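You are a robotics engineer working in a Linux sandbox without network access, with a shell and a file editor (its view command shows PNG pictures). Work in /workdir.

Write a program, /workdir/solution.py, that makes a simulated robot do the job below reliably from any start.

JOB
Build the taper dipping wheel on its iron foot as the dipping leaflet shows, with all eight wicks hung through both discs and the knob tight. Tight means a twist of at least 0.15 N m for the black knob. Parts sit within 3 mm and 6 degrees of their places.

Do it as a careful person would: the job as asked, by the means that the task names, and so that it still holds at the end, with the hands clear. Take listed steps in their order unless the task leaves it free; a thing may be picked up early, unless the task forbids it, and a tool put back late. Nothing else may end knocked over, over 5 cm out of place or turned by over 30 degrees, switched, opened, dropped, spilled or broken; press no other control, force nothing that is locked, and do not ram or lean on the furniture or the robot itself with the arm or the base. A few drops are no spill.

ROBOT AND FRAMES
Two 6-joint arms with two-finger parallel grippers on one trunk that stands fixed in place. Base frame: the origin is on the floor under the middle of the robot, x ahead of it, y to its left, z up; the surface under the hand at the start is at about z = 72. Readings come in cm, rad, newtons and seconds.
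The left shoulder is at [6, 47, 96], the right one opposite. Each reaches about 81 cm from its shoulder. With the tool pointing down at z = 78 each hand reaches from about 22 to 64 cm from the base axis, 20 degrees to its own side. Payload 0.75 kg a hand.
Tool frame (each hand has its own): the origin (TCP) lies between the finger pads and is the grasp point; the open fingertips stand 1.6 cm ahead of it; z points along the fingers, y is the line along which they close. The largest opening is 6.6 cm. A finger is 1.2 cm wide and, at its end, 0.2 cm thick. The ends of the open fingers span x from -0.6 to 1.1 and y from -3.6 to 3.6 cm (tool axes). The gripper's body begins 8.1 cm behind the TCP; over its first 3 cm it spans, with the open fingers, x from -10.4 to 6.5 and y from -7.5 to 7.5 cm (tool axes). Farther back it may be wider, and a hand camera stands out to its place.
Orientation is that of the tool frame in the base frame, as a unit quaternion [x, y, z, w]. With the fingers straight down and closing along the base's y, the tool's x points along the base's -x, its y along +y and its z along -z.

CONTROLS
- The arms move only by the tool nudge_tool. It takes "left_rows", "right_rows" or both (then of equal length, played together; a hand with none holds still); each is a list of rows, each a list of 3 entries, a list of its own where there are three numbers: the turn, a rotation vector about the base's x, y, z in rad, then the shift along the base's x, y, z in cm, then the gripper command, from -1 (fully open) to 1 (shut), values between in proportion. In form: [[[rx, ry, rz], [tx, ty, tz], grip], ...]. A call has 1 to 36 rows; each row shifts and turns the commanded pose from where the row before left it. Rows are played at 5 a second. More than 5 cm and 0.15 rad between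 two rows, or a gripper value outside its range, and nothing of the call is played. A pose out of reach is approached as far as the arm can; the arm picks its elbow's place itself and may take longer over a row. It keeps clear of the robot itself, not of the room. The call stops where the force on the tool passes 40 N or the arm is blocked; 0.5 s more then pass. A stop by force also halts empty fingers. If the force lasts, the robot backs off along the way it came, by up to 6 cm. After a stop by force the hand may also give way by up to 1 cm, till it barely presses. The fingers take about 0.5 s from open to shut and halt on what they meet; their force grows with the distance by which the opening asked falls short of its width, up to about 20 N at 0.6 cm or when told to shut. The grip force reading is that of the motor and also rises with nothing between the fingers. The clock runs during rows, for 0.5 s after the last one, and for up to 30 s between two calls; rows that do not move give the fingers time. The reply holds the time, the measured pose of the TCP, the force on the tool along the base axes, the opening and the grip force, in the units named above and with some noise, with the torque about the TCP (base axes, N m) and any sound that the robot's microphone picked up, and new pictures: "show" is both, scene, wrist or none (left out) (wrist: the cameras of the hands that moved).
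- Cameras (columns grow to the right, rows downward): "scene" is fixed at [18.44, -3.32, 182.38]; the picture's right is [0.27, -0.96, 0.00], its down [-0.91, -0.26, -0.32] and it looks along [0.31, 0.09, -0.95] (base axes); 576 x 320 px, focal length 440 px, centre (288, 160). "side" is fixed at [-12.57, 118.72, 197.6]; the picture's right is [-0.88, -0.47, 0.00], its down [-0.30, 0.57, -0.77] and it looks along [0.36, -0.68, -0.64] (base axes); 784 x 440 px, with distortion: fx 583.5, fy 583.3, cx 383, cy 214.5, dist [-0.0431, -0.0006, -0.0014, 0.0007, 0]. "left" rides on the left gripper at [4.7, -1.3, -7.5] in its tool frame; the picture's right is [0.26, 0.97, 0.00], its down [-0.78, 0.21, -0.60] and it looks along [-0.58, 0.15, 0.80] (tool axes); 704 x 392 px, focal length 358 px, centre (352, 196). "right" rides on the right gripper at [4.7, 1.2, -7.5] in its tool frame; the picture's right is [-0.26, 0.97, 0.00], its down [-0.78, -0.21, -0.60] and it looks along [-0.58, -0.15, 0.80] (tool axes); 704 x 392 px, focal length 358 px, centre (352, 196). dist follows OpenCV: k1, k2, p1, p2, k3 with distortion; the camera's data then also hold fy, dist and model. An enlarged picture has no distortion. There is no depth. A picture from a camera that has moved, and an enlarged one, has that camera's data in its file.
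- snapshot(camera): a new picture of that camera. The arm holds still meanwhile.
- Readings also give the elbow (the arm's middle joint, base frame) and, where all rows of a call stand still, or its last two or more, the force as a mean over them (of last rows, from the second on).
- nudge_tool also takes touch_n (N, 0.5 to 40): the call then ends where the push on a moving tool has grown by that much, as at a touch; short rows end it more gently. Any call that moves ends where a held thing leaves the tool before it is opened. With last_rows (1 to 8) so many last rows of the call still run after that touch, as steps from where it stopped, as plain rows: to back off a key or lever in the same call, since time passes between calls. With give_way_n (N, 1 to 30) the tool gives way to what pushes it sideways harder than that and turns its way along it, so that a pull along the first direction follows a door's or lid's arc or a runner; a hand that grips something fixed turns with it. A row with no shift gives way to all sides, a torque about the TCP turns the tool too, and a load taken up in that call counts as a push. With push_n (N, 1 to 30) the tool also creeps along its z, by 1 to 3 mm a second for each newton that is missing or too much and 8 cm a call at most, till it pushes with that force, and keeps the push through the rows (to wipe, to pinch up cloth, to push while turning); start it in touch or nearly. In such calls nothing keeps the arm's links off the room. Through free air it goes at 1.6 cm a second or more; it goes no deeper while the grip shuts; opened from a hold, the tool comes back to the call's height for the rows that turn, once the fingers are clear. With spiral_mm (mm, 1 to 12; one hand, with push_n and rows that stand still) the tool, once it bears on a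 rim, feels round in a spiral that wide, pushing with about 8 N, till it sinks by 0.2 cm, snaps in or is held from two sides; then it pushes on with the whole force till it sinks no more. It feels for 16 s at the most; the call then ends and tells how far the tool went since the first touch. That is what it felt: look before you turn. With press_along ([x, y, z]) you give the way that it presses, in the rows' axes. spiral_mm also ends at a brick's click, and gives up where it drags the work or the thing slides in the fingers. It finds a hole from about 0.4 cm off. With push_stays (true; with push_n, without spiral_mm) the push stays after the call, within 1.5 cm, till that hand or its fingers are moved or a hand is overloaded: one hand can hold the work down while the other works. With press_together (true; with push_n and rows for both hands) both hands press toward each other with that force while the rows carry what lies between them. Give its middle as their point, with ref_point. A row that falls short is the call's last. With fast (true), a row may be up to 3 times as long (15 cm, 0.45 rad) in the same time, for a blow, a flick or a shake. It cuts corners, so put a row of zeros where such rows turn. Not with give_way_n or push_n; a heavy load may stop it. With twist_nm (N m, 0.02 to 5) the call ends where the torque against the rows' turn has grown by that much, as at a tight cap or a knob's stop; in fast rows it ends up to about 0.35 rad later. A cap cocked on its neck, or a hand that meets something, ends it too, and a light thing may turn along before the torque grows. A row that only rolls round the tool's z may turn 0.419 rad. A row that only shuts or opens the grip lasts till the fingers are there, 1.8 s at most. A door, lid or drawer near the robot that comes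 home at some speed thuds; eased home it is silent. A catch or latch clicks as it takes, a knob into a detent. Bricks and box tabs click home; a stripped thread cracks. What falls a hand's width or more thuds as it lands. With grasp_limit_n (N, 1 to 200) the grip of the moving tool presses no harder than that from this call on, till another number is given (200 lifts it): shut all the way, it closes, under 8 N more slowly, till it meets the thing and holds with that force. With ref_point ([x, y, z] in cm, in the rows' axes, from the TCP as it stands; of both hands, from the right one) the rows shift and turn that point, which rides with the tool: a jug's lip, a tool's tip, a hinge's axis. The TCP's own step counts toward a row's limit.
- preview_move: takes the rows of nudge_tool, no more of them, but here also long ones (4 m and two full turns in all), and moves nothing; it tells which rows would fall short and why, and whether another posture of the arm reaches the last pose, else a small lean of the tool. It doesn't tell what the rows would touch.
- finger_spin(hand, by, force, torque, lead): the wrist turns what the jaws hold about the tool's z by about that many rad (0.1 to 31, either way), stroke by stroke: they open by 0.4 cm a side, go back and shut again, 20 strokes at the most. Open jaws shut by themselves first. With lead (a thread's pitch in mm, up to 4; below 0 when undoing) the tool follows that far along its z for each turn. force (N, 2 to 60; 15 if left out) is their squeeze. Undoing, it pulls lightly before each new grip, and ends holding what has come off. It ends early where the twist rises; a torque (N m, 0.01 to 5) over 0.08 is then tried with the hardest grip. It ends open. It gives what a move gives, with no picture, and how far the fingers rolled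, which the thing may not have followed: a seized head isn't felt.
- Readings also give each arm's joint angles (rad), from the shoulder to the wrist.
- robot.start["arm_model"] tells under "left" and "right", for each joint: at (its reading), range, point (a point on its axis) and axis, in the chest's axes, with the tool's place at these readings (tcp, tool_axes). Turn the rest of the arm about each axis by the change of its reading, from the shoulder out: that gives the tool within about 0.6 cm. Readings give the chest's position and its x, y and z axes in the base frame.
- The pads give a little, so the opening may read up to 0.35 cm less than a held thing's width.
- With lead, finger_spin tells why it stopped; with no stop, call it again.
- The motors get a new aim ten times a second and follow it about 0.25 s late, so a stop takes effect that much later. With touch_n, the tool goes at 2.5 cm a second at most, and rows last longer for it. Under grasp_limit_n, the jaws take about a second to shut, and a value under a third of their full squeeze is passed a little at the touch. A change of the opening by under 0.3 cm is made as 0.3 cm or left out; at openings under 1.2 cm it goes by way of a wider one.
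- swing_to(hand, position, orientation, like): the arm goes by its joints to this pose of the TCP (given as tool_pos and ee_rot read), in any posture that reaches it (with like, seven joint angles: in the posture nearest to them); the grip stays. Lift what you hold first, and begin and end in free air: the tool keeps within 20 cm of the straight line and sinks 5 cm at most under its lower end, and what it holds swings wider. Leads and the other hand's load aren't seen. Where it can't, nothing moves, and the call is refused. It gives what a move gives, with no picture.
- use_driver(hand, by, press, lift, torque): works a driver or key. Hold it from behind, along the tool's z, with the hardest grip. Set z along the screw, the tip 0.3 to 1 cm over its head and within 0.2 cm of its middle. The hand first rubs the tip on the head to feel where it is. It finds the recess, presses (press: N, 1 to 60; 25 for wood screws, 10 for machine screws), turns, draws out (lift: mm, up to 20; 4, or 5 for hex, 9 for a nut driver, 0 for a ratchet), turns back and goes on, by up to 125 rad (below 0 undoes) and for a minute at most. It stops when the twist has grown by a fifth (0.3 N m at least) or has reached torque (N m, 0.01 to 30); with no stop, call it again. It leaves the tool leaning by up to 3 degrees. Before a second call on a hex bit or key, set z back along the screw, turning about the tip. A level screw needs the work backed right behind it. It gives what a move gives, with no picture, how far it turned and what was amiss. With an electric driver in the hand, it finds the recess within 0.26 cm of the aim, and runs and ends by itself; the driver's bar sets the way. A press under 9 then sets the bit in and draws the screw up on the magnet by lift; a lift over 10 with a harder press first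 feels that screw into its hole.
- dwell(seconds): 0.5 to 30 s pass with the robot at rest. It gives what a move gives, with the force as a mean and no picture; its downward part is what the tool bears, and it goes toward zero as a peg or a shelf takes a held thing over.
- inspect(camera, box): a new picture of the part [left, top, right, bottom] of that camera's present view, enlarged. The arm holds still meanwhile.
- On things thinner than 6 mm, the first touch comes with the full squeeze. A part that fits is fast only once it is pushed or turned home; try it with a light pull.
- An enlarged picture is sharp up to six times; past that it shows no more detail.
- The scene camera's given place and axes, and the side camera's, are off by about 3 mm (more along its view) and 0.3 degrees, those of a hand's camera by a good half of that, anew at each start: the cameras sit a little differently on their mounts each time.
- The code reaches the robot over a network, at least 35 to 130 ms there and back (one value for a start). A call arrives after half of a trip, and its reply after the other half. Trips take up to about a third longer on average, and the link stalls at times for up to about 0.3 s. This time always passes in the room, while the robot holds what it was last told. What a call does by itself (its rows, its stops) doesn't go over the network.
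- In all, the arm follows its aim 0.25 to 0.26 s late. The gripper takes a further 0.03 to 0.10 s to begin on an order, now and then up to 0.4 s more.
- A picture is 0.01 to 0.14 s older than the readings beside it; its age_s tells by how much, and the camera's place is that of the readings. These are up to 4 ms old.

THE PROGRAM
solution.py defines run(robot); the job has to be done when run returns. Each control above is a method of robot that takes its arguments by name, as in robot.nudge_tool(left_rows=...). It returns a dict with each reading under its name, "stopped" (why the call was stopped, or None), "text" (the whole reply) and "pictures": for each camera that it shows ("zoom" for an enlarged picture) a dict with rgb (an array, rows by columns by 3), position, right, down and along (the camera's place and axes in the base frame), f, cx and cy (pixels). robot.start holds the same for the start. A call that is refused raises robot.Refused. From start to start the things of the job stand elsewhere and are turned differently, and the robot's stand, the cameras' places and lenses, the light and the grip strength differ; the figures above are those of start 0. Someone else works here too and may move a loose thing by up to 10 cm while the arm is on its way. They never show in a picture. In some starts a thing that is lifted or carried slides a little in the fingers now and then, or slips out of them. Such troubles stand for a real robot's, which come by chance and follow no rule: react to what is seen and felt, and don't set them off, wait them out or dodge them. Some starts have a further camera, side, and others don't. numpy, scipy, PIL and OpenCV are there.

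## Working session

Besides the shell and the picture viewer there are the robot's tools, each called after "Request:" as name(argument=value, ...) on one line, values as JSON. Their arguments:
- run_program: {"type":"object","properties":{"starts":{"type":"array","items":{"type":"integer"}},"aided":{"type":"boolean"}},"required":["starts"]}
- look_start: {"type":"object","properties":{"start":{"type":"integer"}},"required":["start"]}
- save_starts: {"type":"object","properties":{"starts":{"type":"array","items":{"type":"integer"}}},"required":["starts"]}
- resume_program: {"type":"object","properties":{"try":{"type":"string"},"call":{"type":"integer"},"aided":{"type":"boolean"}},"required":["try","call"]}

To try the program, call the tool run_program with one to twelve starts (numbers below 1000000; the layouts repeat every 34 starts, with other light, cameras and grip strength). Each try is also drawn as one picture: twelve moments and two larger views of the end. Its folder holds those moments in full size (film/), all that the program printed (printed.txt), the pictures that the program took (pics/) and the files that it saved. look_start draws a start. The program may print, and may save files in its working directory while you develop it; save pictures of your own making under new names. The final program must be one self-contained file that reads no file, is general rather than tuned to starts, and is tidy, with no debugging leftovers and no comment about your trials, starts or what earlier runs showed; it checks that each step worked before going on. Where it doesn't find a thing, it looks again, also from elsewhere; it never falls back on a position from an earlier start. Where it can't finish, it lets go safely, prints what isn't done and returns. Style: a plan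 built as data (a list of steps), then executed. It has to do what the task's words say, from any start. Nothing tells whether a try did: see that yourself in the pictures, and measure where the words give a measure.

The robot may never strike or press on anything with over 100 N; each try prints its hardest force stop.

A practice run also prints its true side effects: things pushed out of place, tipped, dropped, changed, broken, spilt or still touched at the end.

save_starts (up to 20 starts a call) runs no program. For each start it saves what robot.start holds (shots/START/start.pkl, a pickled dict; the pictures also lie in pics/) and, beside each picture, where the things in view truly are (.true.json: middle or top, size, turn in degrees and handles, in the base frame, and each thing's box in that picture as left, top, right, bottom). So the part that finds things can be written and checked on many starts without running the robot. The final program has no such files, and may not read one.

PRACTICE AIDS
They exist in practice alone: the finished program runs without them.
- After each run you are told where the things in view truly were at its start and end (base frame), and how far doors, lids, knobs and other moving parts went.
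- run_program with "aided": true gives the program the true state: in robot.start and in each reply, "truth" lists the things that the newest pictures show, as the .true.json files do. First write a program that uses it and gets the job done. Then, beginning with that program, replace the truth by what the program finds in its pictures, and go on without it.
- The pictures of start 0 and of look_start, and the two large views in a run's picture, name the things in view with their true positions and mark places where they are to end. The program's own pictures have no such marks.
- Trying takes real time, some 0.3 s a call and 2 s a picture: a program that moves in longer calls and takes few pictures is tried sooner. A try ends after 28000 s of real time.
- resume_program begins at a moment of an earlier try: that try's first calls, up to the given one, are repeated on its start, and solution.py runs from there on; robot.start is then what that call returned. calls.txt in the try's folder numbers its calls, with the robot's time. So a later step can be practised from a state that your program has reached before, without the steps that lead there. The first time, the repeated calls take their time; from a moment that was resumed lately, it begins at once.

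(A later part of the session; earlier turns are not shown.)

View /workdir/runs/002_start0/pics/001_zoom.png

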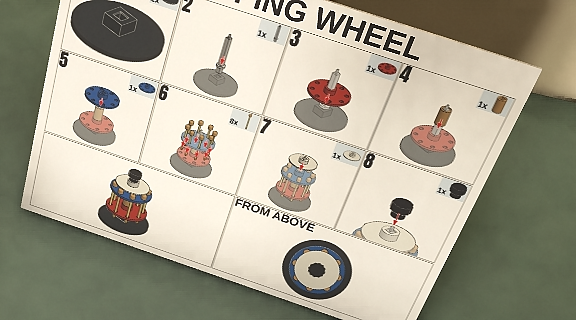

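View /workdir/runs/002_start0/pics/006_zoom.png

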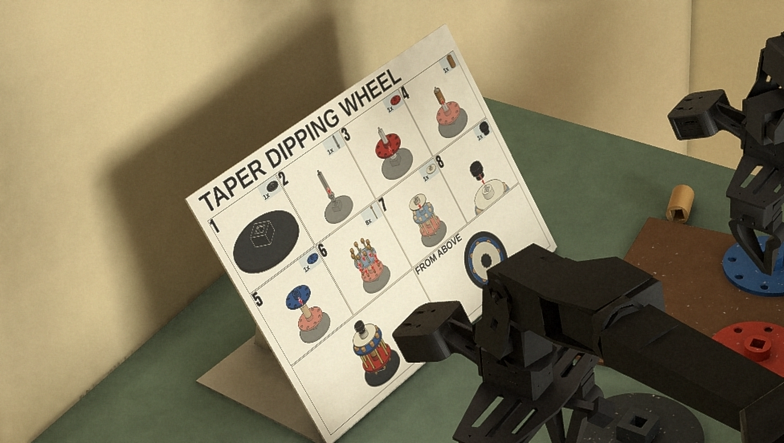

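View /workdir/runs/002_start0/pics/009_zoom.png

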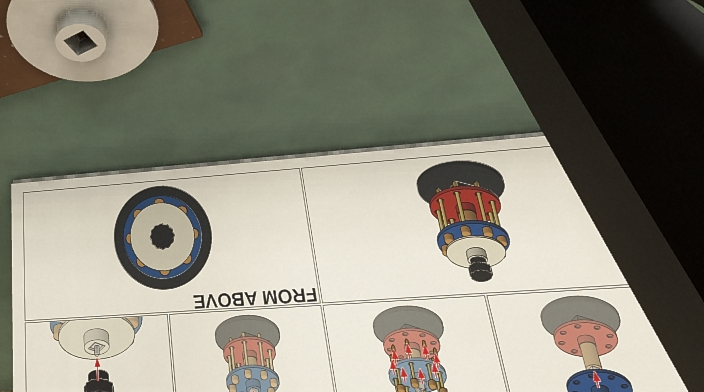

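View /workdir/runs/002_start0/film.png

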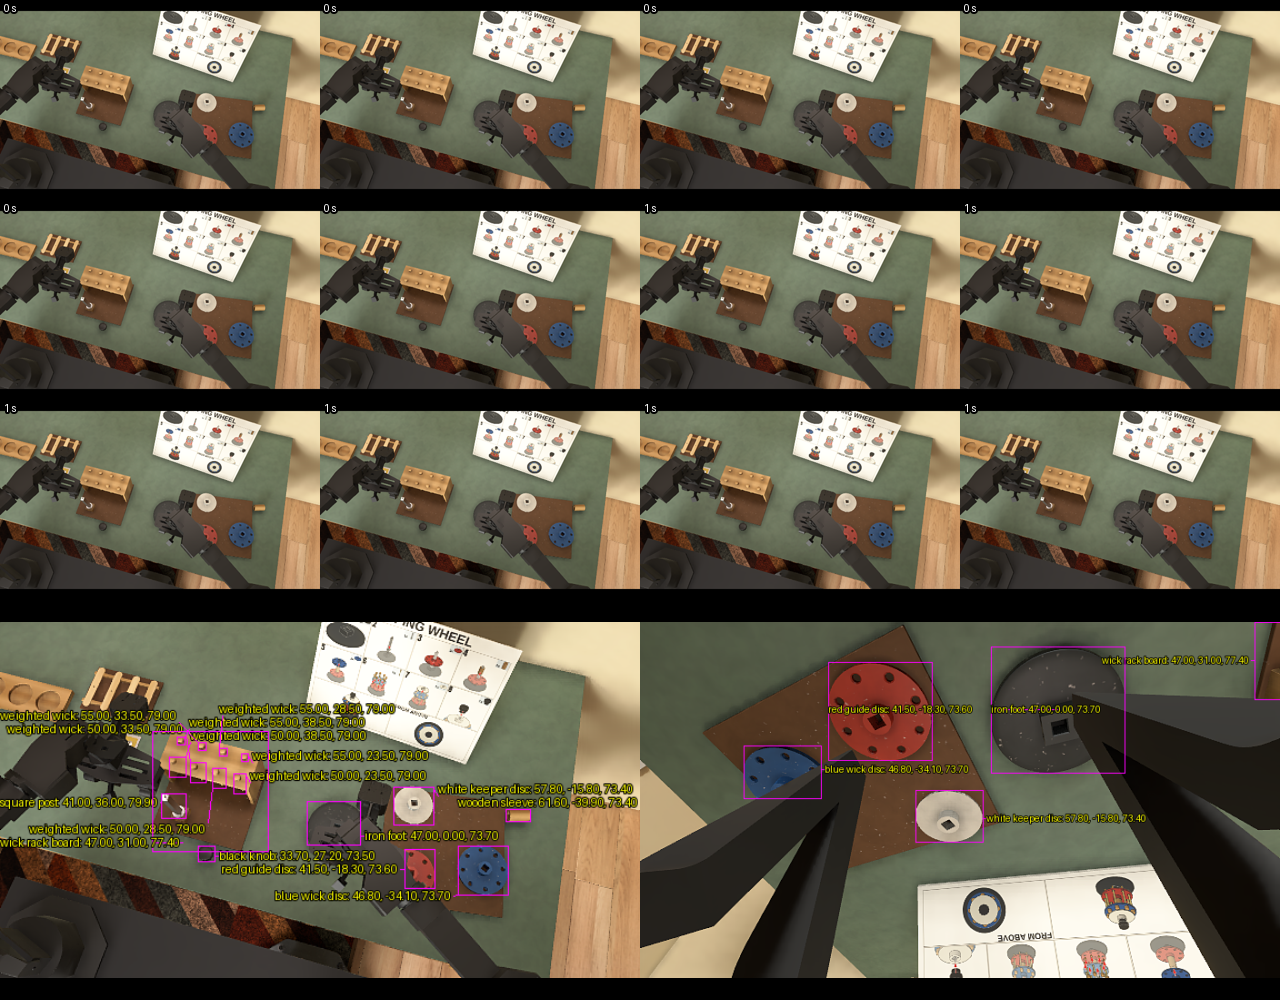

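```bash
cd /workdir; cat > /tmp/lay.py <<'EOF'
import json,glob,pickle,os
import numpy as np, cv2
for s in range(20):
    T={}
    for f in glob.glob(f'shots/{s}/pics/*.true.json'):
        for t in json.load(open(f))['things']:
            T[(t['name'],tuple(t['centre']))]=t
    st=pickle.load(open(f'shots/{s}/start.pkl','rb'))
    print('START',s,list(st['pictures']),st['left_tool_pos'],st['right_tool_pos'],st['chest position'], st['pictures']['scene']['position'],st['pictures']['scene']['f'],st['pictures']['scene']['rgb'].shape,st['pictures']['left']['rgb'].shape,st['pictures']['left']['f'])
    w=[k[1] for k in T if 'weighted' in k[0]]
    for k,t in sorted(T.items()):
        if 'weighted' in k[0]: continue
        print('   ',t['name'],t['centre'],t['yaw'],t['tilt'],t['foot_top_z'], t['size'] if s<3 else '')
    print('    wicks',len(w),sorted(w)[0],sorted(w)[-1])
ims=[cv2.imread(f'shots/{s}/pics/000_scene.png') for s in range(20)]
ims=[cv2.resize(i,(576,320)) for i in ims]
for k in range(2):
    g=np.vstack([np.hstack(ims[k*9+r*3:k*9+r*3+3]) for r in range(3)])
    cv2.imwrite(f'/tmp/g{k}.png',g)
EOF
python3 /tmp/lay.py
```

```text
START 0 ['scene', 'right', 'left', 'side'] [38.14, 35.52, 102.05] [34.73, -5.52, 99.63] [-0.0, -0.02, 95.99] [ 18.44  -3.32 182.38] 439.6 (320, 576, 3) (392, 704, 3) 358.5
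    black knob [33.7, 27.2, 73.5] -94.0 0 [72.0, 75.0] [3.4, 3.4, 3.0]
    blue wick disc [46.8, -34.1, 73.7] 151.0 0 [72.6, 74.8] [11.2, 11.2, 2.2]
    iron foot [47.0, 0.0, 73.7] -90.0 0 [72.0, 75.5] [14.0, 14.0, 3.5]
    red guide disc [41.5, -18.3, 73.6] -83.0 0 [72.6, 74.6] [11.2, 11.2, 2.0]
    square post [41.0, 36.0, 79.9] -90.0 0 [72.6, 87.1] [2.8, 2.8, 14.5]
    white keeper disc [57.8, -15.8, 73.4] -162.0 0 [72.6, 74.3] [9.2, 9.2, 1.7]
    wick rack board [47.0, 31.0, 77.4] -90.0 0 [72.0, 82.8] [22.0, 21.0, 10.8]
    wooden sleeve [61.6, -39.9, 73.4] -164.0 90 [71.6, 75.1] [2.8, 2.8, 4.6]
    wicks 8 (50.0, 23.5, 79.0) (55.0, 38.5, 79.0)
START 1 ['scene', 'right', 'left', 'side'] [35.66, 32.13, 98.45] [34.89, -4.96, 97.26] [0.01, 0.0, 96.01] [ 24.75 -24.62 177.11] 240.5 (320, 576, 3) (392, 704, 3) 358.5
    black knob [32.1, 25.5, 73.5] -84.0 0 [72.0, 75.0] [3.4, 3.4, 3.0]
    blue wick disc [41.3, -35.1, 73.7] -20.0 0 [72.6, 74.8] [11.2, 11.2, 2.2]
    iron foot [47.0, 0.0, 73.7] -90.0 0 [72.0, 75.5] [14.0, 14.0, 3.5]
    red guide disc [39.2, -20.9, 73.6] -93.0 0 [72.6, 74.6] [11.2, 11.2, 2.0]
    square post [41.0, 36.0, 79.9] -90.0 0 [72.6, 87.1] [2.8, 2.8, 14.5]
    white keeper disc [62.2, -25.7, 73.2] 5.0 5 [71.9, 74.5] [9.2, 9.2, 1.7]
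    wick rack board [47.0, 31.0, 77.4] -90.0 0 [72.0, 82.8] [22.0, 21.0, 10.8]
    wooden sleeve [51.5, -38.7, 74.9] -17.0 0 [72.6, 77.2] [2.8, 2.8, 4.6]
    wicks 8 (50.0, 23.5, 79.0) (55.0, 38.5, 79.0)
START 2 ['scene', 'right', 'left', 'side'] [37.48, 37.89, 101.82] [35.19, -2.24, 101.66] [0.01, -0.0, 96.01] [-20.75  44.01 137.08] 439.6 (320, 576, 3) (392, 704, 3) 358.5
    black knob [30.8, 22.8, 73.5] 161.0 0 [72.0, 75.0] [3.4, 3.4, 3.0]
    blue wick disc [42.5, -39.1, 73.7] 89.0 0 [72.6, 74.8] [11.2, 11.2, 2.2]
    iron foot [47.0, 0.0, 73.7] -90.0 0 [72.0, 75.5] [14.0, 14.0, 3.5]
    red guide disc [40.8, -19.6, 73.6] -97.0 0 [72.6, 74.6] [11.2, 11.2, 2.0]
    square post [40.3, 34.6, 79.9] -88.0 0 [72.6, 87.1] [2.8, 2.8, 14.5]
    white keeper disc [63.5, -19.2, 73.3] -24.0 5 [71.9, 74.6] [9.2, 9.2, 1.7]
    wick rack board [46.5, 29.8, 77.4] -88.0 0 [72.0, 82.8] [22.0, 21.0, 10.8]
    wooden sleeve [39.5, -28.5, 74.9] -69.0 0 [72.6, 77.2] [2.8, 2.8, 4.6]
    wicks 8 (49.2, 37.4, 79.0) (54.8, 22.7, 79.0)
START 3 ['scene', 'right', 'left', 'side'] [44.35, 31.02, 100.18] [34.99, -4.05, 102.51] [-0.0, -0.0, 96.01] [ 34.4   64.1  156.44] 291.6 (320, 576, 3) (392, 704, 3) 358.5
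    black knob [50.9, 42.9, 73.5] 43.0 0 [72.0, 75.0] 
    blue wick disc [50.3, -31.5, 73.7] 89.0 0 [72.6, 74.8] 
    iron foot [52.0, 0.0, 73.7] -90.0 0 [72.0, 75.5] 
    red guide disc [42.9, -15.8, 73.6] -113.0 0 [72.6, 74.6] 
    square post [44.5, 34.1, 79.9] -86.0 0 [72.6, 87.1] 
    white keeper disc [63.2, -15.5, 73.4] 164.0 0 [72.6, 74.3] 
    wick rack board [50.8, 29.6, 77.4] -86.0 0 [72.0, 82.8] 
    wooden sleeve [60.6, -37.8, 74.9] -102.0 0 [72.6, 77.2] 
    wicks 8 (53.3, 37.3, 79.0) (59.3, 22.7, 79.0)
START 4 ['scene', 'right', 'left', 'side'] [37.84, 36.96, 106.47] [28.26, -4.93, 94.1] [0.02, -0.01, 96.01] [  5.62   0.81 175.16] 439.6 (320, 576, 3) (392, 704, 3) 358.5
    black knob [44.5, 27.7, 74.1] 37.0 0 [72.6, 75.6] 
    blue wick disc [35.3, -34.1, 73.7] -140.0 0 [72.6, 74.8] 
    iron foot [47.0, 0.0, 73.7] -90.0 0 [72.0, 75.5] 
    red guide disc [40.4, -17.3, 73.6] -91.0 0 [72.6, 74.6] 
    square post [40.6, 35.4, 79.9] -89.0 0 [72.6, 87.1] 
    white keeper disc [58.6, -26.1, 73.4] 108.0 0 [72.6, 74.3] 
    wick rack board [46.7, 30.5, 77.4] -89.0 0 [72.0, 82.8] 
    wooden sleeve [54.0, -37.5, 74.9] 24.0 0 [72.6, 77.2] 
    wicks 8 (49.6, 38.1, 79.0) (54.8, 23.2, 79.0)
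START 5 ['scene', 'right', 'left', 'side'] [38.27, 36.69, 103.1] [28.8, -1.36, 105.71] [-0.02, -0.0, 95.99] [ -5.59  34.38 163.81] 349.3 (320, 576, 3) (392, 704, 3) 358.5
    black knob [28.1, 28.2, 74.1] 68.0 0 [72.6, 75.6] 
    blue wick disc [36.3, -43.1, 73.5] 101.0 4 [71.9, 75.1] 
    iron foot [37.0, 0.0, 73.7] -90.0 0 [72.0, 75.5] 
    red guide disc [29.4, -18.9, 73.6] 101.0 0 [72.6, 74.6] 
    square post [31.0, 36.0, 79.9] -90.0 0 [72.6, 87.1] 
    white keeper disc [54.5, -31.6, 73.2] 160.0 4 [71.9, 74.5] 
    wick rack board [37.0, 31.0, 77.4] -90.0 0 [72.0, 82.8] 
    wooden sleeve [40.3, -29.2, 74.9] -60.0 0 [72.6, 77.2] 
    wicks 8 (40.0, 23.5, 79.0) (45.0, 38.5, 79.0)
START 6 ['scene', 'right', 'left', 'side'] [36.94, 44.14, 105.03] [28.76, 0.04, 94.03] [0.01, -0.0, 96.0] [-10.75   4.76 208.99] 439.6 (320, 576, 3) (392, 704, 3) 358.5
    black knob [38.0, 31.3, 74.1] 127.0 0 [72.6, 75.6] 
    blue wick disc [37.2, -31.0, 73.7] 28.0 0 [72.6, 74.8] 
    iron foot [42.0, 5.0, 73.7] -90.0 0 [72.0, 75.5] 
    red guide disc [36.5, -11.6, 73.6] 10.0 0 [72.6, 74.6] 
    square post [35.3, 39.5, 79.9] -91.0 0 [72.6, 87.1] 
    white keeper disc [59.5, -12.5, 73.2] -105.0 4 [71.9, 74.4] 
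    wick rack board [41.2, 34.4, 77.4] -91.0 0 [72.0, 82.8] 
    wooden sleeve [49.9, -32.8, 74.9] 42.0 0 [72.6, 77.2] 
    wicks 8 (44.1, 26.9, 79.0) (49.3, 41.8, 79.0)
START 7 ['scene', 'right', 'left', 'side'] [43.84, 29.39, 100.57] [34.83, -5.18, 99.63] [0.01, 0.01, 96.01] [ 22.91 -45.42 208.72] 374.8 (320, 576, 3) (392, 704, 3) 358.5
    black knob [39.4, 26.4, 73.5] 93.0 0 [72.0, 75.0] 
    blue wick disc [57.8, -41.6, 73.5] -24.0 4 [71.9, 75.1] 
    iron foot [57.0, 0.0, 73.7] -90.0 0 [72.0, 75.5] 
    red guide disc [49.7, -15.3, 73.6] 101.0 0 [72.6, 74.6] 
    square post [49.9, 35.2, 79.9] -93.0 0 [72.6, 87.1] 
    white keeper disc [72.6, -25.4, 73.2] -76.0 5 [71.9, 74.5] 
    wick rack board [55.6, 29.9, 77.4] -93.0 0 [72.0, 82.8] 
    wooden sleeve [59.4, -27.4, 74.9] 70.0 0 [72.6, 77.2] 
    wicks 8 (58.1, 22.2, 79.0) (64.0, 36.9, 79.0)
START 8 ['scene', 'right', 'left', 'side'] [36.6, 28.95, 104.72] [35.26, -1.08, 96.91] [-0.0, -0.01, 96.01] [-17.49  48.6  137.77] 416.4 (320, 576, 3) (392, 704, 3) 358.5
    black knob [32.4, 34.0, 73.5] -167.0 0 [72.0, 75.0] 
    blue wick disc [43.0, -41.4, 73.5] -8.0 4 [72.0, 75.0] 
    iron foot [47.0, 0.0, 73.7] -90.0 0 [72.0, 75.5] 
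    red guide disc [44.1, -22.3, 73.6] 108.0 0 [72.6, 74.6] 
    square post [41.0, 36.0, 79.9] -90.0 0 [72.6, 87.1] 
    white keeper disc [61.1, -23.2, 73.4] 52.0 0 [72.6, 74.3] 
    wick rack board [47.0, 31.0, 77.4] -90.0 0 [72.0, 82.8] 
    wooden sleeve [53.9, -33.0, 74.9] -97.0 0 [72.6, 77.2] 
    wicks 8 (50.0, 23.5, 79.0) (55.0, 38.5, 79.0)
START 9 ['scene', 'right', 'left', 'side'] [34.28, 37.22, 105.66] [34.89, -4.51, 99.38] [-0.02, -0.01, 96.01] [ 18.69  -3.78 184.17] 336.2 (320, 576, 3) (392, 704, 3) 358.5
    black knob [25.5, 35.9, 73.5] -23.0 0 [72.0, 75.0] 
    blue wick disc [30.1, -41.0, 73.5] 1.0 5 [72.0, 75.1] 
    iron foot [42.0, 0.0, 73.7] -90.0 0 [72.0, 75.5] 
    red guide disc [35.9, -18.0, 73.6] -93.0 0 [72.6, 74.6] 
    square post [36.0, 36.0, 79.9] -90.0 0 [72.6, 87.1] 
    white keeper disc [50.9, -23.8, 73.4] -104.0 0 [72.6, 74.3] 
    wick rack board [42.0, 31.0, 77.4] -90.0 0 [72.0, 82.8] 
    wooden sleeve [41.5, -28.7, 74.9] 81.0 0 [72.6, 77.2] 
    wicks 8 (45.0, 23.5, 79.0) (50.0, 38.5, 79.0)
START 10 ['scene', 'right', 'left', 'side'] [38.28, 43.19, 98.82] [28.64, 0.92, 94.05] [-0.01, -0.01, 96.0] [ 47.85 -11.03 182.99] 291.8 (320, 576, 3) (392, 704, 3) 358.5
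    black knob [41.9, 33.3, 74.1] 147.0 0 [72.6, 75.6] 
    blue wick disc [36.5, -33.9, 73.7] -110.0 0 [72.6, 74.8] 
    iron foot [47.0, 5.0, 73.7] -90.0 0 [72.0, 75.5] 
    red guide disc [39.2, -13.1, 73.6] -87.0 0 [72.6, 74.6] 
    square post [39.8, 41.2, 79.9] -93.0 0 [72.6, 87.1] 
    white keeper disc [63.8, -25.2, 73.2] 174.0 4 [71.9, 74.4] 
    wick rack board [45.5, 35.9, 77.4] -93.0 0 [72.0, 82.8] 
    wooden sleeve [50.5, -30.0, 74.9] -38.0 0 [72.6, 77.2] 
    wicks 8 (48.1, 28.2, 79.0) (54.0, 42.9, 79.0)
START 11 ['scene', 'right', 'left', 'side'] [43.93, 40.54, 102.56] [28.68, 2.12, 94.0] [0.03, 0.01, 96.0] [ 14.37 -40.34 207.84] 352.6 (320, 576, 3) (392, 704, 3) 358.5
    black knob [39.7, 30.0, 74.1] 60.0 0 [72.6, 75.6] 
    blue wick disc [31.3, -32.9, 73.7] 100.0 0 [72.6, 74.8] 
    iron foot [42.0, 5.0, 73.7] -90.0 0 [72.0, 75.5] 
    red guide disc [39.3, -18.0, 73.6] 1.0 0 [72.6, 74.6] 
    square post [35.3, 39.0, 79.9] -88.0 0 [72.6, 87.1] 
    white keeper disc [55.5, -19.0, 73.4] 120.0 6 [71.8, 74.9] 
    wick rack board [41.4, 34.3, 77.4] -88.0 0 [72.0, 82.8] 
    wooden sleeve [49.0, -32.9, 74.9] 66.0 0 [72.6, 77.2] 
    wicks 8 (44.2, 41.9, 79.0) (49.7, 27.1, 79.0)
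START 12 ['scene', 'right', 'left', 'side'] [38.49, 43.0, 97.59] [28.8, -0.34, 105.18] [0.0, -0.02, 95.99] [ 43.37   8.24 190.34] 286.9 (320, 576, 3) (392, 704, 3) 358.5
    black knob [27.4, 22.1, 73.6] 92.0 90 [71.6, 75.7] 
    blue wick disc [39.9, -42.2, 73.5] 163.0 4 [71.9, 75.1] 
    drilled craft stick [62.0, 54.8, 73.5] -90.0 0 [73.4, 73.6] 
    iron foot [42.0, 0.0, 73.7] -90.0 0 [72.0, 75.5] 
    red guide disc [39.9, -17.8, 73.6] 33.0 0 [72.6, 74.6] 
    square post [36.0, 36.0, 79.9] -90.0 0 [72.6, 87.1] 
    sticky-footed wick [50.0, 55.1, 75.7] 0.0 0 [72.4, 79.1] 
    white keeper disc [65.5, -19.5, 72.9] 180.0 0 [72.0, 73.7] 
    wick plate [50.0, 62.0, 72.2] -90.0 0 [72.0, 72.4] 
    wick rack board [42.0, 31.0, 77.4] -90.0 0 [72.0, 82.8] 
    wooden sleeve [41.0, -28.4, 74.9] 164.0 0 [72.6, 77.2] 
    wicks 5 (45.0, 23.5, 79.0) (50.0, 38.5, 79.0)
START 13 ['scene', 'right', 'left', 'side'] [38.29, 39.22, 101.69] [34.94, -4.38, 96.91] [0.01, 0.0, 95.99] [ 56.36  65.58 151.33] 323.6 (320, 576, 3) (392, 704, 3) 358.5
    black knob [31.5, 28.8, 73.5] 142.0 0 [72.0, 75.0] 
    blue wick disc [39.6, -41.9, 73.5] -129.0 5 [71.8, 75.3] 
    iron foot [47.0, 0.0, 73.7] -90.0 0 [72.0, 75.5] 
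    red guide disc [40.6, -21.7, 73.6] -116.0 0 [72.6, 74.6] 
    square post [41.7, 35.8, 79.9] -92.0 0 [72.6, 87.1] 
    white keeper disc [59.7, -21.0, 73.4] -76.0 0 [72.6, 74.3] 
    wick rack board [47.5, 30.6, 77.4] -92.0 0 [72.0, 82.8] 
    wooden sleeve [52.1, -35.8, 74.9] 91.0 0 [72.6, 77.2] 
    wicks 8 (50.3, 23.0, 79.0) (55.8, 37.9, 79.0)
START 14 ['scene', 'right', 'left', 'side'] [39.35, 35.94, 96.95] [35.21, -2.25, 102.05] [-0.02, 0.01, 96.01] [ 17.98  -5.75 179.4 ] 439.4 (320, 576, 3) (392, 704, 3) 358.5
    black knob [28.8, 32.4, 73.5] 112.0 0 [72.0, 75.0] 
    blue wick disc [34.9, -33.2, 73.7] 92.0 0 [72.6, 74.8] 
    iron foot [42.0, 0.0, 73.7] -90.0 0 [72.0, 75.5] 
    red guide disc [35.3, -17.6, 73.6] 132.0 0 [72.6, 74.6] 
    square post [36.6, 34.9, 79.9] -89.0 0 [72.6, 87.1] 
    white keeper disc [53.0, -27.5, 73.4] -110.0 0 [72.6, 74.3] 
    wick rack board [42.6, 29.9, 77.4] -89.0 0 [72.0, 82.8] 
    wooden sleeve [49.5, -37.1, 74.9] 167.0 0 [72.6, 77.2] 
    wicks 8 (45.6, 32.4, 79.0) (50.7, 27.5, 79.0)
START 15 ['scene', 'right', 'left', 'side'] [29.33, 42.99, 107.29] [28.57, 3.21, 94.03] [-0.0, 0.01, 96.0] [ 62.35  66.02 149.97] 337.4 (320, 576, 3) (392, 704, 3) 358.5
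    black knob [20.5, 39.4, 73.5] -109.0 0 [72.0, 75.0] 
    blue wick disc [32.7, -30.1, 73.7] -104.0 0 [72.6, 74.8] 
    disc board [36.0, -21.1, 72.3] -90.0 0 [72.0, 72.6] 
    iron foot [37.0, 5.0, 73.7] -90.0 0 [72.0, 75.5] 
    red guide disc [29.1, -14.0, 73.6] -90.0 0 [72.6, 74.6] 
    square post [31.6, 40.6, 79.9] -91.0 0 [72.6, 87.1] 
    white keeper disc [47.3, -11.0, 73.4] 117.0 0 [72.6, 74.3] 
    wooden sleeve [43.0, -28.3, 74.9] -90.0 0 [72.6, 77.2] 
    wicks 8 (40.4, 28.0, 79.0) (45.6, 42.9, 79.0)
START 16 ['scene', 'right', 'left', 'side'] [40.15, 34.19, 96.8] [34.63, -6.07, 98.16] [0.01, -0.0, 96.0] [ 31.98 -25.91 178.8 ] 252.9 (320, 576, 3) (392, 704, 3) 358.5
    black knob [48.6, 29.2, 74.1] 63.0 0 [72.6, 75.6] 
    blue wick disc [43.7, -39.2, 73.7] -91.0 0 [72.6, 74.8] 
    iron foot [52.0, 0.0, 73.7] -90.0 0 [72.0, 75.5] 
    red guide disc [51.3, -17.8, 73.6] 92.0 0 [72.6, 74.6] 
    square post [45.6, 34.9, 79.9] -85.0 0 [72.6, 87.1] 
    white keeper disc [67.2, -29.5, 73.3] 96.0 5 [72.0, 74.5] 
    wick rack board [52.0, 30.5, 77.4] -85.0 0 [72.0, 82.8] 
    wooden sleeve [57.1, -36.5, 74.9] -86.0 0 [72.6, 77.2] 
    wicks 8 (54.3, 38.2, 79.0) (60.7, 23.8, 79.0)
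START 17 ['scene', 'right', 'left', 'side'] [40.5, 39.71, 101.27] [35.17, -2.38, 99.81] [-0.02, 0.02, 96.01] [ 17.25 -12.71 179.5 ] 314.8 (320, 576, 3) (392, 704, 3) 358.5
    black knob [39.6, 29.2, 74.1] 107.0 0 [72.6, 75.6] 
    blue wick disc [39.7, -32.4, 73.7] 145.0 0 [72.6, 74.8] 
    iron foot [42.0, 5.0, 73.7] -90.0 0 [72.0, 75.5] 
    red guide disc [33.6, -16.7, 73.6] -91.0 0 [72.6, 74.6] 
    square post [35.4, 38.6, 79.9] -87.0 0 [72.6, 87.1] 
    white keeper disc [48.0, -17.1, 73.4] 14.0 0 [72.6, 74.3] 
    wick rack board [41.7, 34.0, 77.4] -87.0 0 [72.0, 82.8] 
    wooden sleeve [50.7, -28.4, 74.9] -16.0 0 [72.6, 77.2] 
    wicks 8 (44.2, 41.6, 79.0) (50.1, 27.0, 79.0)
START 18 ['scene', 'right', 'left', 'side'] [35.31, 44.04, 100.64] [35.23, -2.13, 102.56] [0.02, -0.0, 95.99] [ -7.71  38.08 162.1 ] 376.3 (320, 576, 3) (392, 704, 3) 358.5
    black knob [39.1, 44.4, 74.1] -2.0 0 [72.6, 75.6] 
    blue wick disc [35.6, -33.0, 73.7] 118.0 6 [71.8, 75.6] 
    iron foot [42.0, 5.0, 73.7] -90.0 0 [72.0, 75.5] 
    red guide disc [39.8, -17.4, 73.6] 176.0 0 [72.6, 74.6] 
    square post [34.7, 38.8, 79.9] -86.0 0 [72.6, 87.1] 
    white keeper disc [56.3, -12.9, 73.3] 23.0 6 [71.9, 74.8] 
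    wick rack board [41.1, 34.3, 77.4] -86.0 0 [72.0, 82.8] 
    wooden sleeve [50.8, -31.5, 74.9] -118.0 0 [72.6, 77.2] 
    wicks 8 (43.5, 42.0, 79.0) (49.7, 27.4, 79.0)
START 19 ['scene', 'right', 'left', 'side'] [37.98, 45.4, 98.53] [28.69, 0.4, 94.09] [0.0, -0.01, 96.01] [ 80.67  45.35 159.77] 364.8 (320, 576, 3) (392, 704, 3) 358.5
    black knob [29.2, 20.8, 74.1] 0.0 0 [72.6, 75.6] 
    blue wick disc [30.4, -41.7, 73.5] 87.0 4 [72.0, 75.1] 
    iron foot [37.0, 0.0, 73.7] -90.0 0 [72.0, 75.5] 
    red guide disc [32.0, -27.7, 73.6] -93.0 0 [72.6, 74.6] 
    square post [29.8, 35.1, 79.9] -86.0 0 [72.6, 87.1] 
    sticky-footed wick [45.0, 55.1, 75.7] 0.0 0 [72.4, 79.1] 
    white keeper disc [53.5, -10.8, 73.2] -170.0 4 [71.9, 74.5] 
    wooden sleeve [43.8, -35.3, 74.9] 115.0 0 [72.6, 77.2] 
    wicks 8 (38.6, 38.3, 79.0) (44.7, 23.7, 79.0)
```

View /tmp/g0.png

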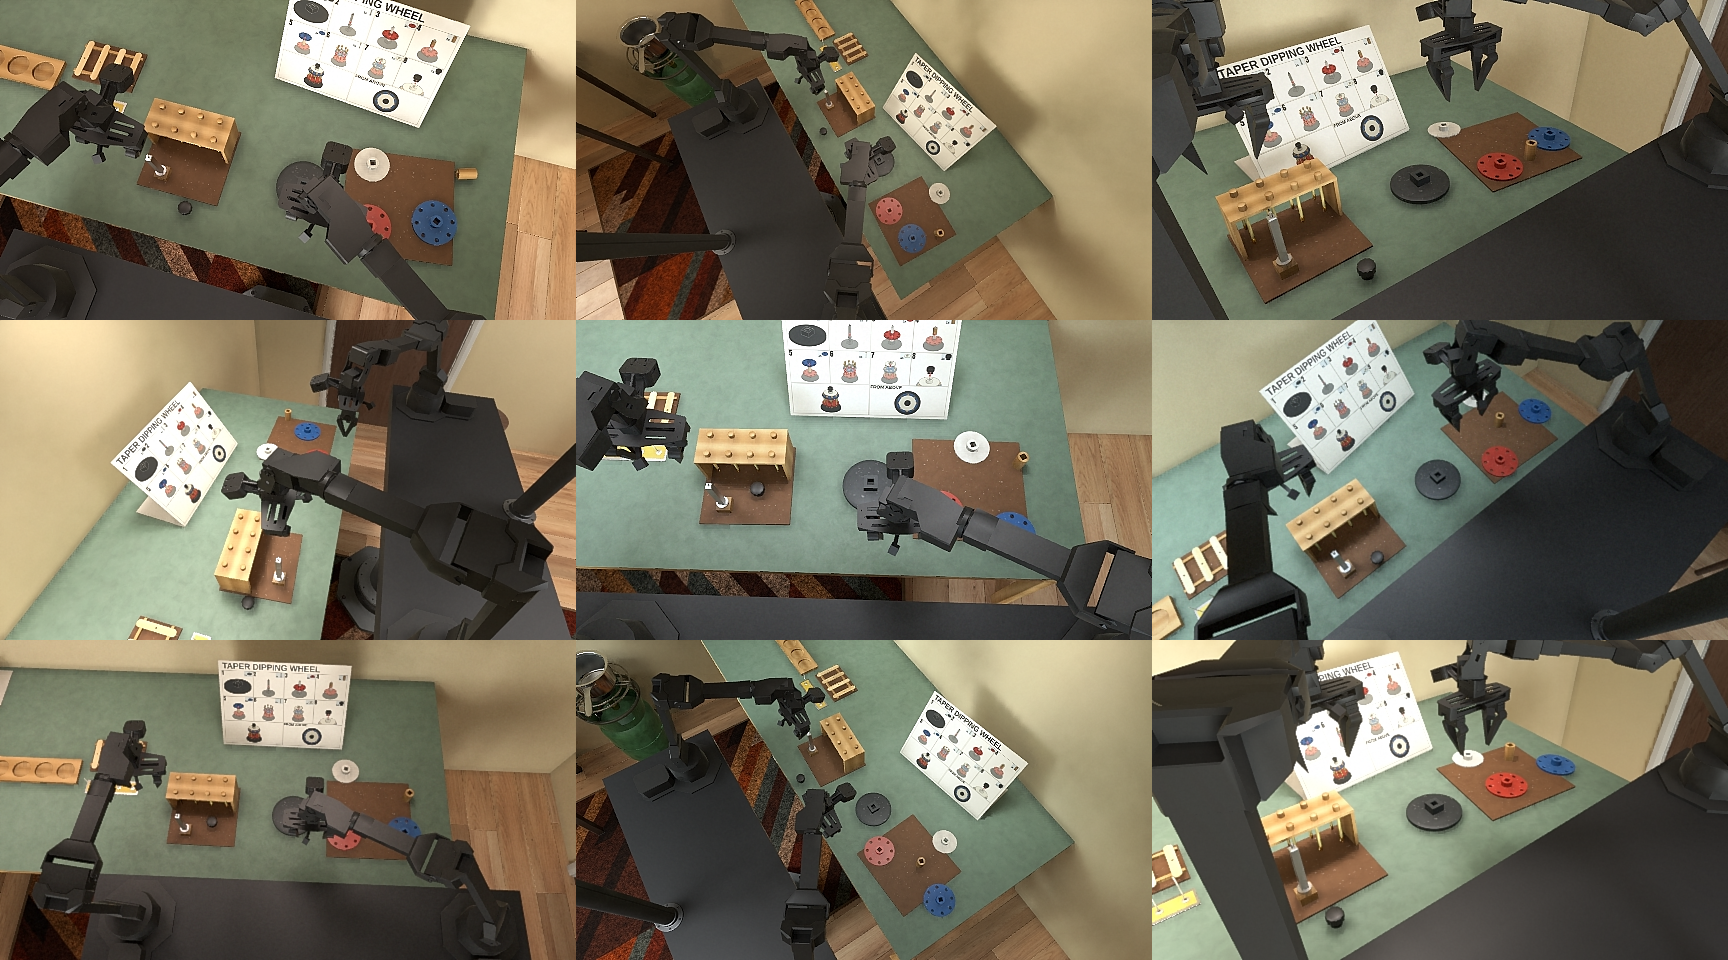

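```bash
cd /workdir; cat > solution.py <<'EOF'
import pickle, numpy as np
from scipy.spatial.transform import Rotation as Rot
DOWN = Rot.from_quat([0,1,0,0]).as_matrix()
def Rz(a): return Rot.from_rotvec([0,0,np.radians(a)]).as_matrix()
def Ry(a): return Rot.from_rotvec([0,np.radians(a),0]).as_matrix()
def Rx(a): return Rot.from_rotvec([np.radians(a),0,0]).as_matrix()
def run(robot):
    s = robot.start
    log=[]
    cmd={h:[np.array(s[h+'_tool_pos']),Rot.from_quat(s[h+'_ee_rot']).as_matrix()] for h in('left','right')}
    def go(h,p,R,g=-1,show='none'):
        p=np.array(p,float); p0,R0=cmd[h]
        rv=Rot.from_matrix(R@R0.T).as_rotvec()
        n=int(max(1,np.ceil(np.linalg.norm(p-p0)/2.5),np.ceil(np.linalg.norm(rv)/0.12)))
        rows=[[list(rv/n),list((p-p0)/n),g]]*n+[[[0,0,0],[0,0,0],g]]*2
        r=robot.nudge_tool(**{h+'_rows':rows},show=show)
        cmd[h]=[p,R]
        Rm=Rot.from_quat(r[h+'_ee_rot']).as_matrix()
        print(h,'cmd',p,'err',np.round(np.array(r[h+'_tool_pos'])-p,2),np.round(np.degrees(Rot.from_matrix(Rm@R.T).as_rotvec()),2),r['stopped'],r[h+'_wrist_force'],r[h+'_joint angles'])
        log.append(r)
        return r
    def snap(h):
        r=robot.snapshot(camera=h); log.append(r); return r['pictures'][h]
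    def zoom(h,pic,P,rad):
        d=np.array(P)-pic['position']; z=d@pic['along']
        u=pic['cx']+pic['f']*(d@pic['right'])/z; v=pic['cy']+pic['f']*(d@pic['down'])/z
        r=pic['f']*rad/z
        box=[max(0,u-r*1.8),max(0,v-r),min(704,u+r*1.8),min(392,v+r)]
        try:
            r=robot.inspect(camera=h,box=[int(b) for b in box]); log.append(r)
        except robot.Refused as e: print(e)
    r=go('right',[39,-18.3,84],DOWN,show='wrist'); print(r['text'])
    pic=r['pictures']['right']
    zoom('right',pic,[41.5,-18.3,74],3)
    r=go('right',[44,-34.1,84],DOWN,show='wrist');pic=r['pictures']['right']
    zoom('right',pic,[46.8,-34.1,74],3)
    r=go('right',[55,-15.8,83],DOWN,show='wrist');pic=r['pictures']['right']
    zoom('right',pic,[57.8,-15.8,74],3)
    r=go('right',[57,-39.9,80],DOWN,show='wrist');pic=r['pictures']['right']
    zoom('right',pic,[61.6,-39.9,73.4],3)
    go('right',[50,-20,90],DOWN)
    r=go('right',[45,0,84],DOWN,show='wrist');pic=r['pictures']['right']
    zoom('right',pic,[47,0,75],3)
    go('right',[40,-20,95],DOWN)
    r=go('left',[38,36,92],DOWN,show='wrist');pic=r['pictures']['left']
    zoom('left',pic,[41,36,86],2.5)
    zoom('left',pic,[41,36,75],3.5)
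    zoom('left',pic,[50,33.5,83],3)
    r=go('left',[28,36,90],DOWN,show='wrist');pic=r['pictures']['left']
    r=go('left',[28,27,80],DOWN,show='wrist');pic=r['pictures']['left']
    zoom('left',pic,[33.7,27.2,74],3)
    r=go('left',[28,33,81],Ry(-30)@DOWN,show='wrist');pic=r['pictures']['left']
    zoom('left',pic,[41,36,85],3.5)
    zoom('left',pic,[50,28.5,79],6)
    pickle.dump(log,open('log.pkl','wb'))
EOF
```

```text
(no output)
```

Request:
run_program(starts=[0], aided=true)

```text
start 0: the program ran to its end; ended at 29 s after 22 calls; force stops 0; side effects: none; picture: runs/003_start0/film.png
truly, at the start (base frame, cm): square post middle [41.0, 36.0, 79.9], turned -90.0 degrees; red guide disc middle [41.5, -18.3, 73.6], turned -83.0 degrees; blue wick disc middle [46.8, -34.1, 73.7], turned 151.0 degrees; wooden sleeve middle [61.6, -39.9, 73.4], turned -164.0 degrees; white keeper disc middle [57.8, -15.8, 73.4], turned -162.0 degrees; weighted wick middle [50.0, 38.5, 79.0], turned 0.0 degrees; weighted wick middle [50.0, 33.5, 79.0], turned 0.0 degrees; weighted wick middle [50.0, 28.5, 79.0], turned 0.0 degrees; weighted wick middle [50.0, 23.5, 79.0], turned 0.0 degrees; weighted wick middle [55.0, 38.5, 79.0], turned 0.0 degrees; weighted wick middle [55.0, 33.5, 79.0], turned 0.0 degrees; weighted wick middle [55.0, 28.5, 79.0], turned 0.0 degrees; weighted wick middle [55.0, 23.5, 79.0], turned 0.0 degrees; black knob middle [33.7, 27.2, 73.5], turned -94.0 degrees; wick rack board middle [47.0, 31.0, 77.4], turned -90.0 degrees; iron foot middle [47.0, 0.0, 73.7], turned -90.0 degrees
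truly, at the end (base frame, cm): square post middle [41.0, 36.0, 79.9], turned -90.0 degrees; red guide disc middle [41.5, -18.3, 73.6], turned -83.0 degrees; blue wick disc middle [46.8, -34.1, 73.7], turned 151.0 degrees; wooden sleeve middle [61.6, -39.9, 73.4], turned -164.0 degrees; white keeper disc middle [57.8, -15.8, 73.4], turned -162.0 degrees; weighted wick middle [50.0, 38.5, 79.0], turned 0.0 degrees; weighted wick middle [50.0, 33.5, 79.0], turned 0.0 degrees; weighted wick middle [50.0, 28.5, 79.0], turned 0.0 degrees; weighted wick middle [50.0, 23.5, 79.0], turned 0.0 degrees; weighted wick middle [55.0, 38.5, 79.0], turned 0.0 degrees; weighted wick middle [55.0, 33.5, 79.0], turned 0.0 degrees; weighted wick middle [55.0, 28.5, 79.0], turned 0.0 degrees; weighted wick middle [55.0, 23.5, 79.0], turned 0.0 degrees; black knob middle [33.7, 27.2, 73.5], turned -94.0 degrees; wick rack board middle [47.0, 31.0, 77.4], turned -90.0 degrees; disc board middle [49.1, -24.6, 72.3], turned -83.0 degrees
right cmd [ 39.  -18.3  84. ] err [-0.13  0.07  0.69] [ 0.34 -0.11 -0.11] None [1.9, 1.7, 1.7] [0.717, 0.44, 0.0, 1.689, 0.003, 1.007, 0.716]
t: 2.8
left_tool_pos: [38.15, 35.54, 102.05]
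left_ee_rot: [0.001, 1.0, 0.003, -0.006]
left_wrist_force: [2.4, -0.8, 2.2]
left_mean force: [1.57, -0.62, 1.19]
left_moment: [0.01, 0.2, 0.02]
left_gripper_width: 6.6
left_grasp_force: 0.1
left_joint angles: [0.342, -0.04, 0.0, 1.752, 0.0, 1.445, 0.34]
left_elbow: [10.41, 45.39, 126.22]
right_tool_pos: [38.87, -18.23, 84.69]
right_ee_rot: [0.001, 1.0, 0.003, 0.001]
right_wrist_force: [1.9, 1.7, 1.7]
right_mean force: [2.54, 1.93, 1.12]
right_moment: [-0.15, 0.09, 0.03]
right_gripper_width: 6.6
right_grasp_force: 0.0
right_joint angles: [0.717, 0.44, 0.0, 1.689, 0.003, 1.007, 0.716]
right_elbow: [19.7, -35.0, 120.61]
right joints allow a turn about the tool's z of: [2.269, -3.665]
chest position: [-0.0, -0.02, 95.99]
chest axes: [[1.0, 0.0, 0.0], [0.0, 1.0, 0.0], [0.0, 0.0, 1.0]]
right cmd [ 44.  -34.1  84. ] err [-0.37 -0.09 -0.01] [ 0.46  0.69 -0.11] None [6.5, 2.0, -2.4] [0.323, 0.354, 0.0, 1.862, 0.016, 0.934, 0.314]
right cmd [ 55.  -15.8  83. ] err [-0.41 -0.24  0.02] [0.57 0.34 0.11] None [-11.4, -7.9, 1.2] [0.564, 0.965, 0.0, 0.78, 0.012, 1.396, 0.56]
right cmd [ 57.  -39.9  80. ] err [-0.67 -0.43 -0.65] [ 0.69  1.38 -0.23] None [11.0, 0.9, -3.9] [0.126, 0.757, 0.0, 1.316, 0.017, 1.093, 0.12]
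right cmd [ 50. -20.  90.] err [-0.66 -0.14 -0.55] [0.11 1.26 0.  ] None [-3.2, -1.9, -3.4] [0.55, 0.62, 0.0, 1.204, 0.012, 1.333, 0.546]
right cmd [45.  0. 84.] err [-0.14 -1.21  0.46] [0.34 0.   0.23] None [-4.0, -5.5, 2.6] [0.866, 1.206, 0.0, 0.257, 0.005, 1.676, 0.862]
right cmd [ 40. -20.  95.] err [ 0.16 -1.03  0.13] [ 0.11  0.34 -0.11] None [7.0, 4.9, -0.5] [0.648, 0.283, 0.0, 1.559, 0.005, 1.304, 0.648]
left cmd [38. 36. 92.] err [ 0.04 -0.15  0.54] [-0.11 -0.34 -0.23] None [0.3, -0.6, 3.3] [0.335, 0.031, 0.0, 1.997, 0.0, 1.107, 0.332]
left cmd [28. 36. 90.] err [-0.05 -0.03  0.33] [ 0.23  0.34 -0.11] None [4.9, -1.8, 0.1] [0.466, -0.213, 0.0, 2.358, 0.0, 1.004, 0.464]
left cmd [28. 27. 80.] err [-0.4   0.51  0.24] [0.34 0.   0.  ] None [-3.0, 3.1, 2.3] [0.737, 0.187, 0.0, 2.321, -0.005, 0.639, 0.74]
left cmd [28. 33. 81.] err [0.05 0.1  0.19] [ 0.11 -0.13  0.03] None [2.9, -3.0, -1.4] [0.859, 0.012, 0.0, 2.714, -1.438, 0.393, 2.211]
```

```bash
cd /workdir; ls runs/003_start0 runs/003_start0/pics | grep -v json; cat > mont.py <<'EOF'
import sys,cv2,numpy as np,os
# usage: mont.py out cols width files...
out=sys.argv[1]; cols=int(sys.argv[2]); w=int(sys.argv[3])
ims=[]
h=int(w*392/704)
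for f in sys.argv[4:]:
    im=cv2.imread(f)
    s=min(w/im.shape[1],h/im.shape[0])
    im=cv2.resize(im,None,fx=s,fy=s,interpolation=cv2.INTER_AREA if s<1 else cv2.INTER_CUBIC)
    c=np.zeros((h,w,3),np.uint8); c[:min(h,im.shape[0]),:min(w,im.shape[1])]=im[:h,:w]
    cv2.putText(c,os.path.basename(f)[:-4],(3,14),0,0.5,(0,255,255),1)
    ims.append(c)
while len(ims)%cols: ims.append(np.zeros_like(ims[0]))
cv2.imwrite(out,np.vstack([np.hstack(ims[i:i+cols]) for i in range(0,len(ims),cols)]))
EOF
P=runs/003_start0/pics; F=($(ls $P/*.png | grep -v 000_)); python3 mont.py /tmp/a.png 2 704 ${F[@]:0:6};  python3 mont.py /tmp/b.png 2 704 ${F[@]:6:6}; python3 mont.py /tmp/c.png 2 704 ${F[@]:12:8}
```

```text
runs/003_start0:
calls.txt
film
film.png
log.pkl
pics
printed.txt
solution.py

runs/003_start0/pics:
000_left.png
000_right.png
000_scene.png
000_side.png
001_right.png
002_zoom.png
003_right.png
005_zoom.png
006_right.png
007_zoom.png
008_right.png
010_zoom.png
012_right.png
014_zoom.png
016_left.png
018_zoom.png
019_zoom.png
020_zoom.png
021_left.png
022_left.png
023_zoom.png
024_left.png
026_zoom.png
027_zoom.png
```

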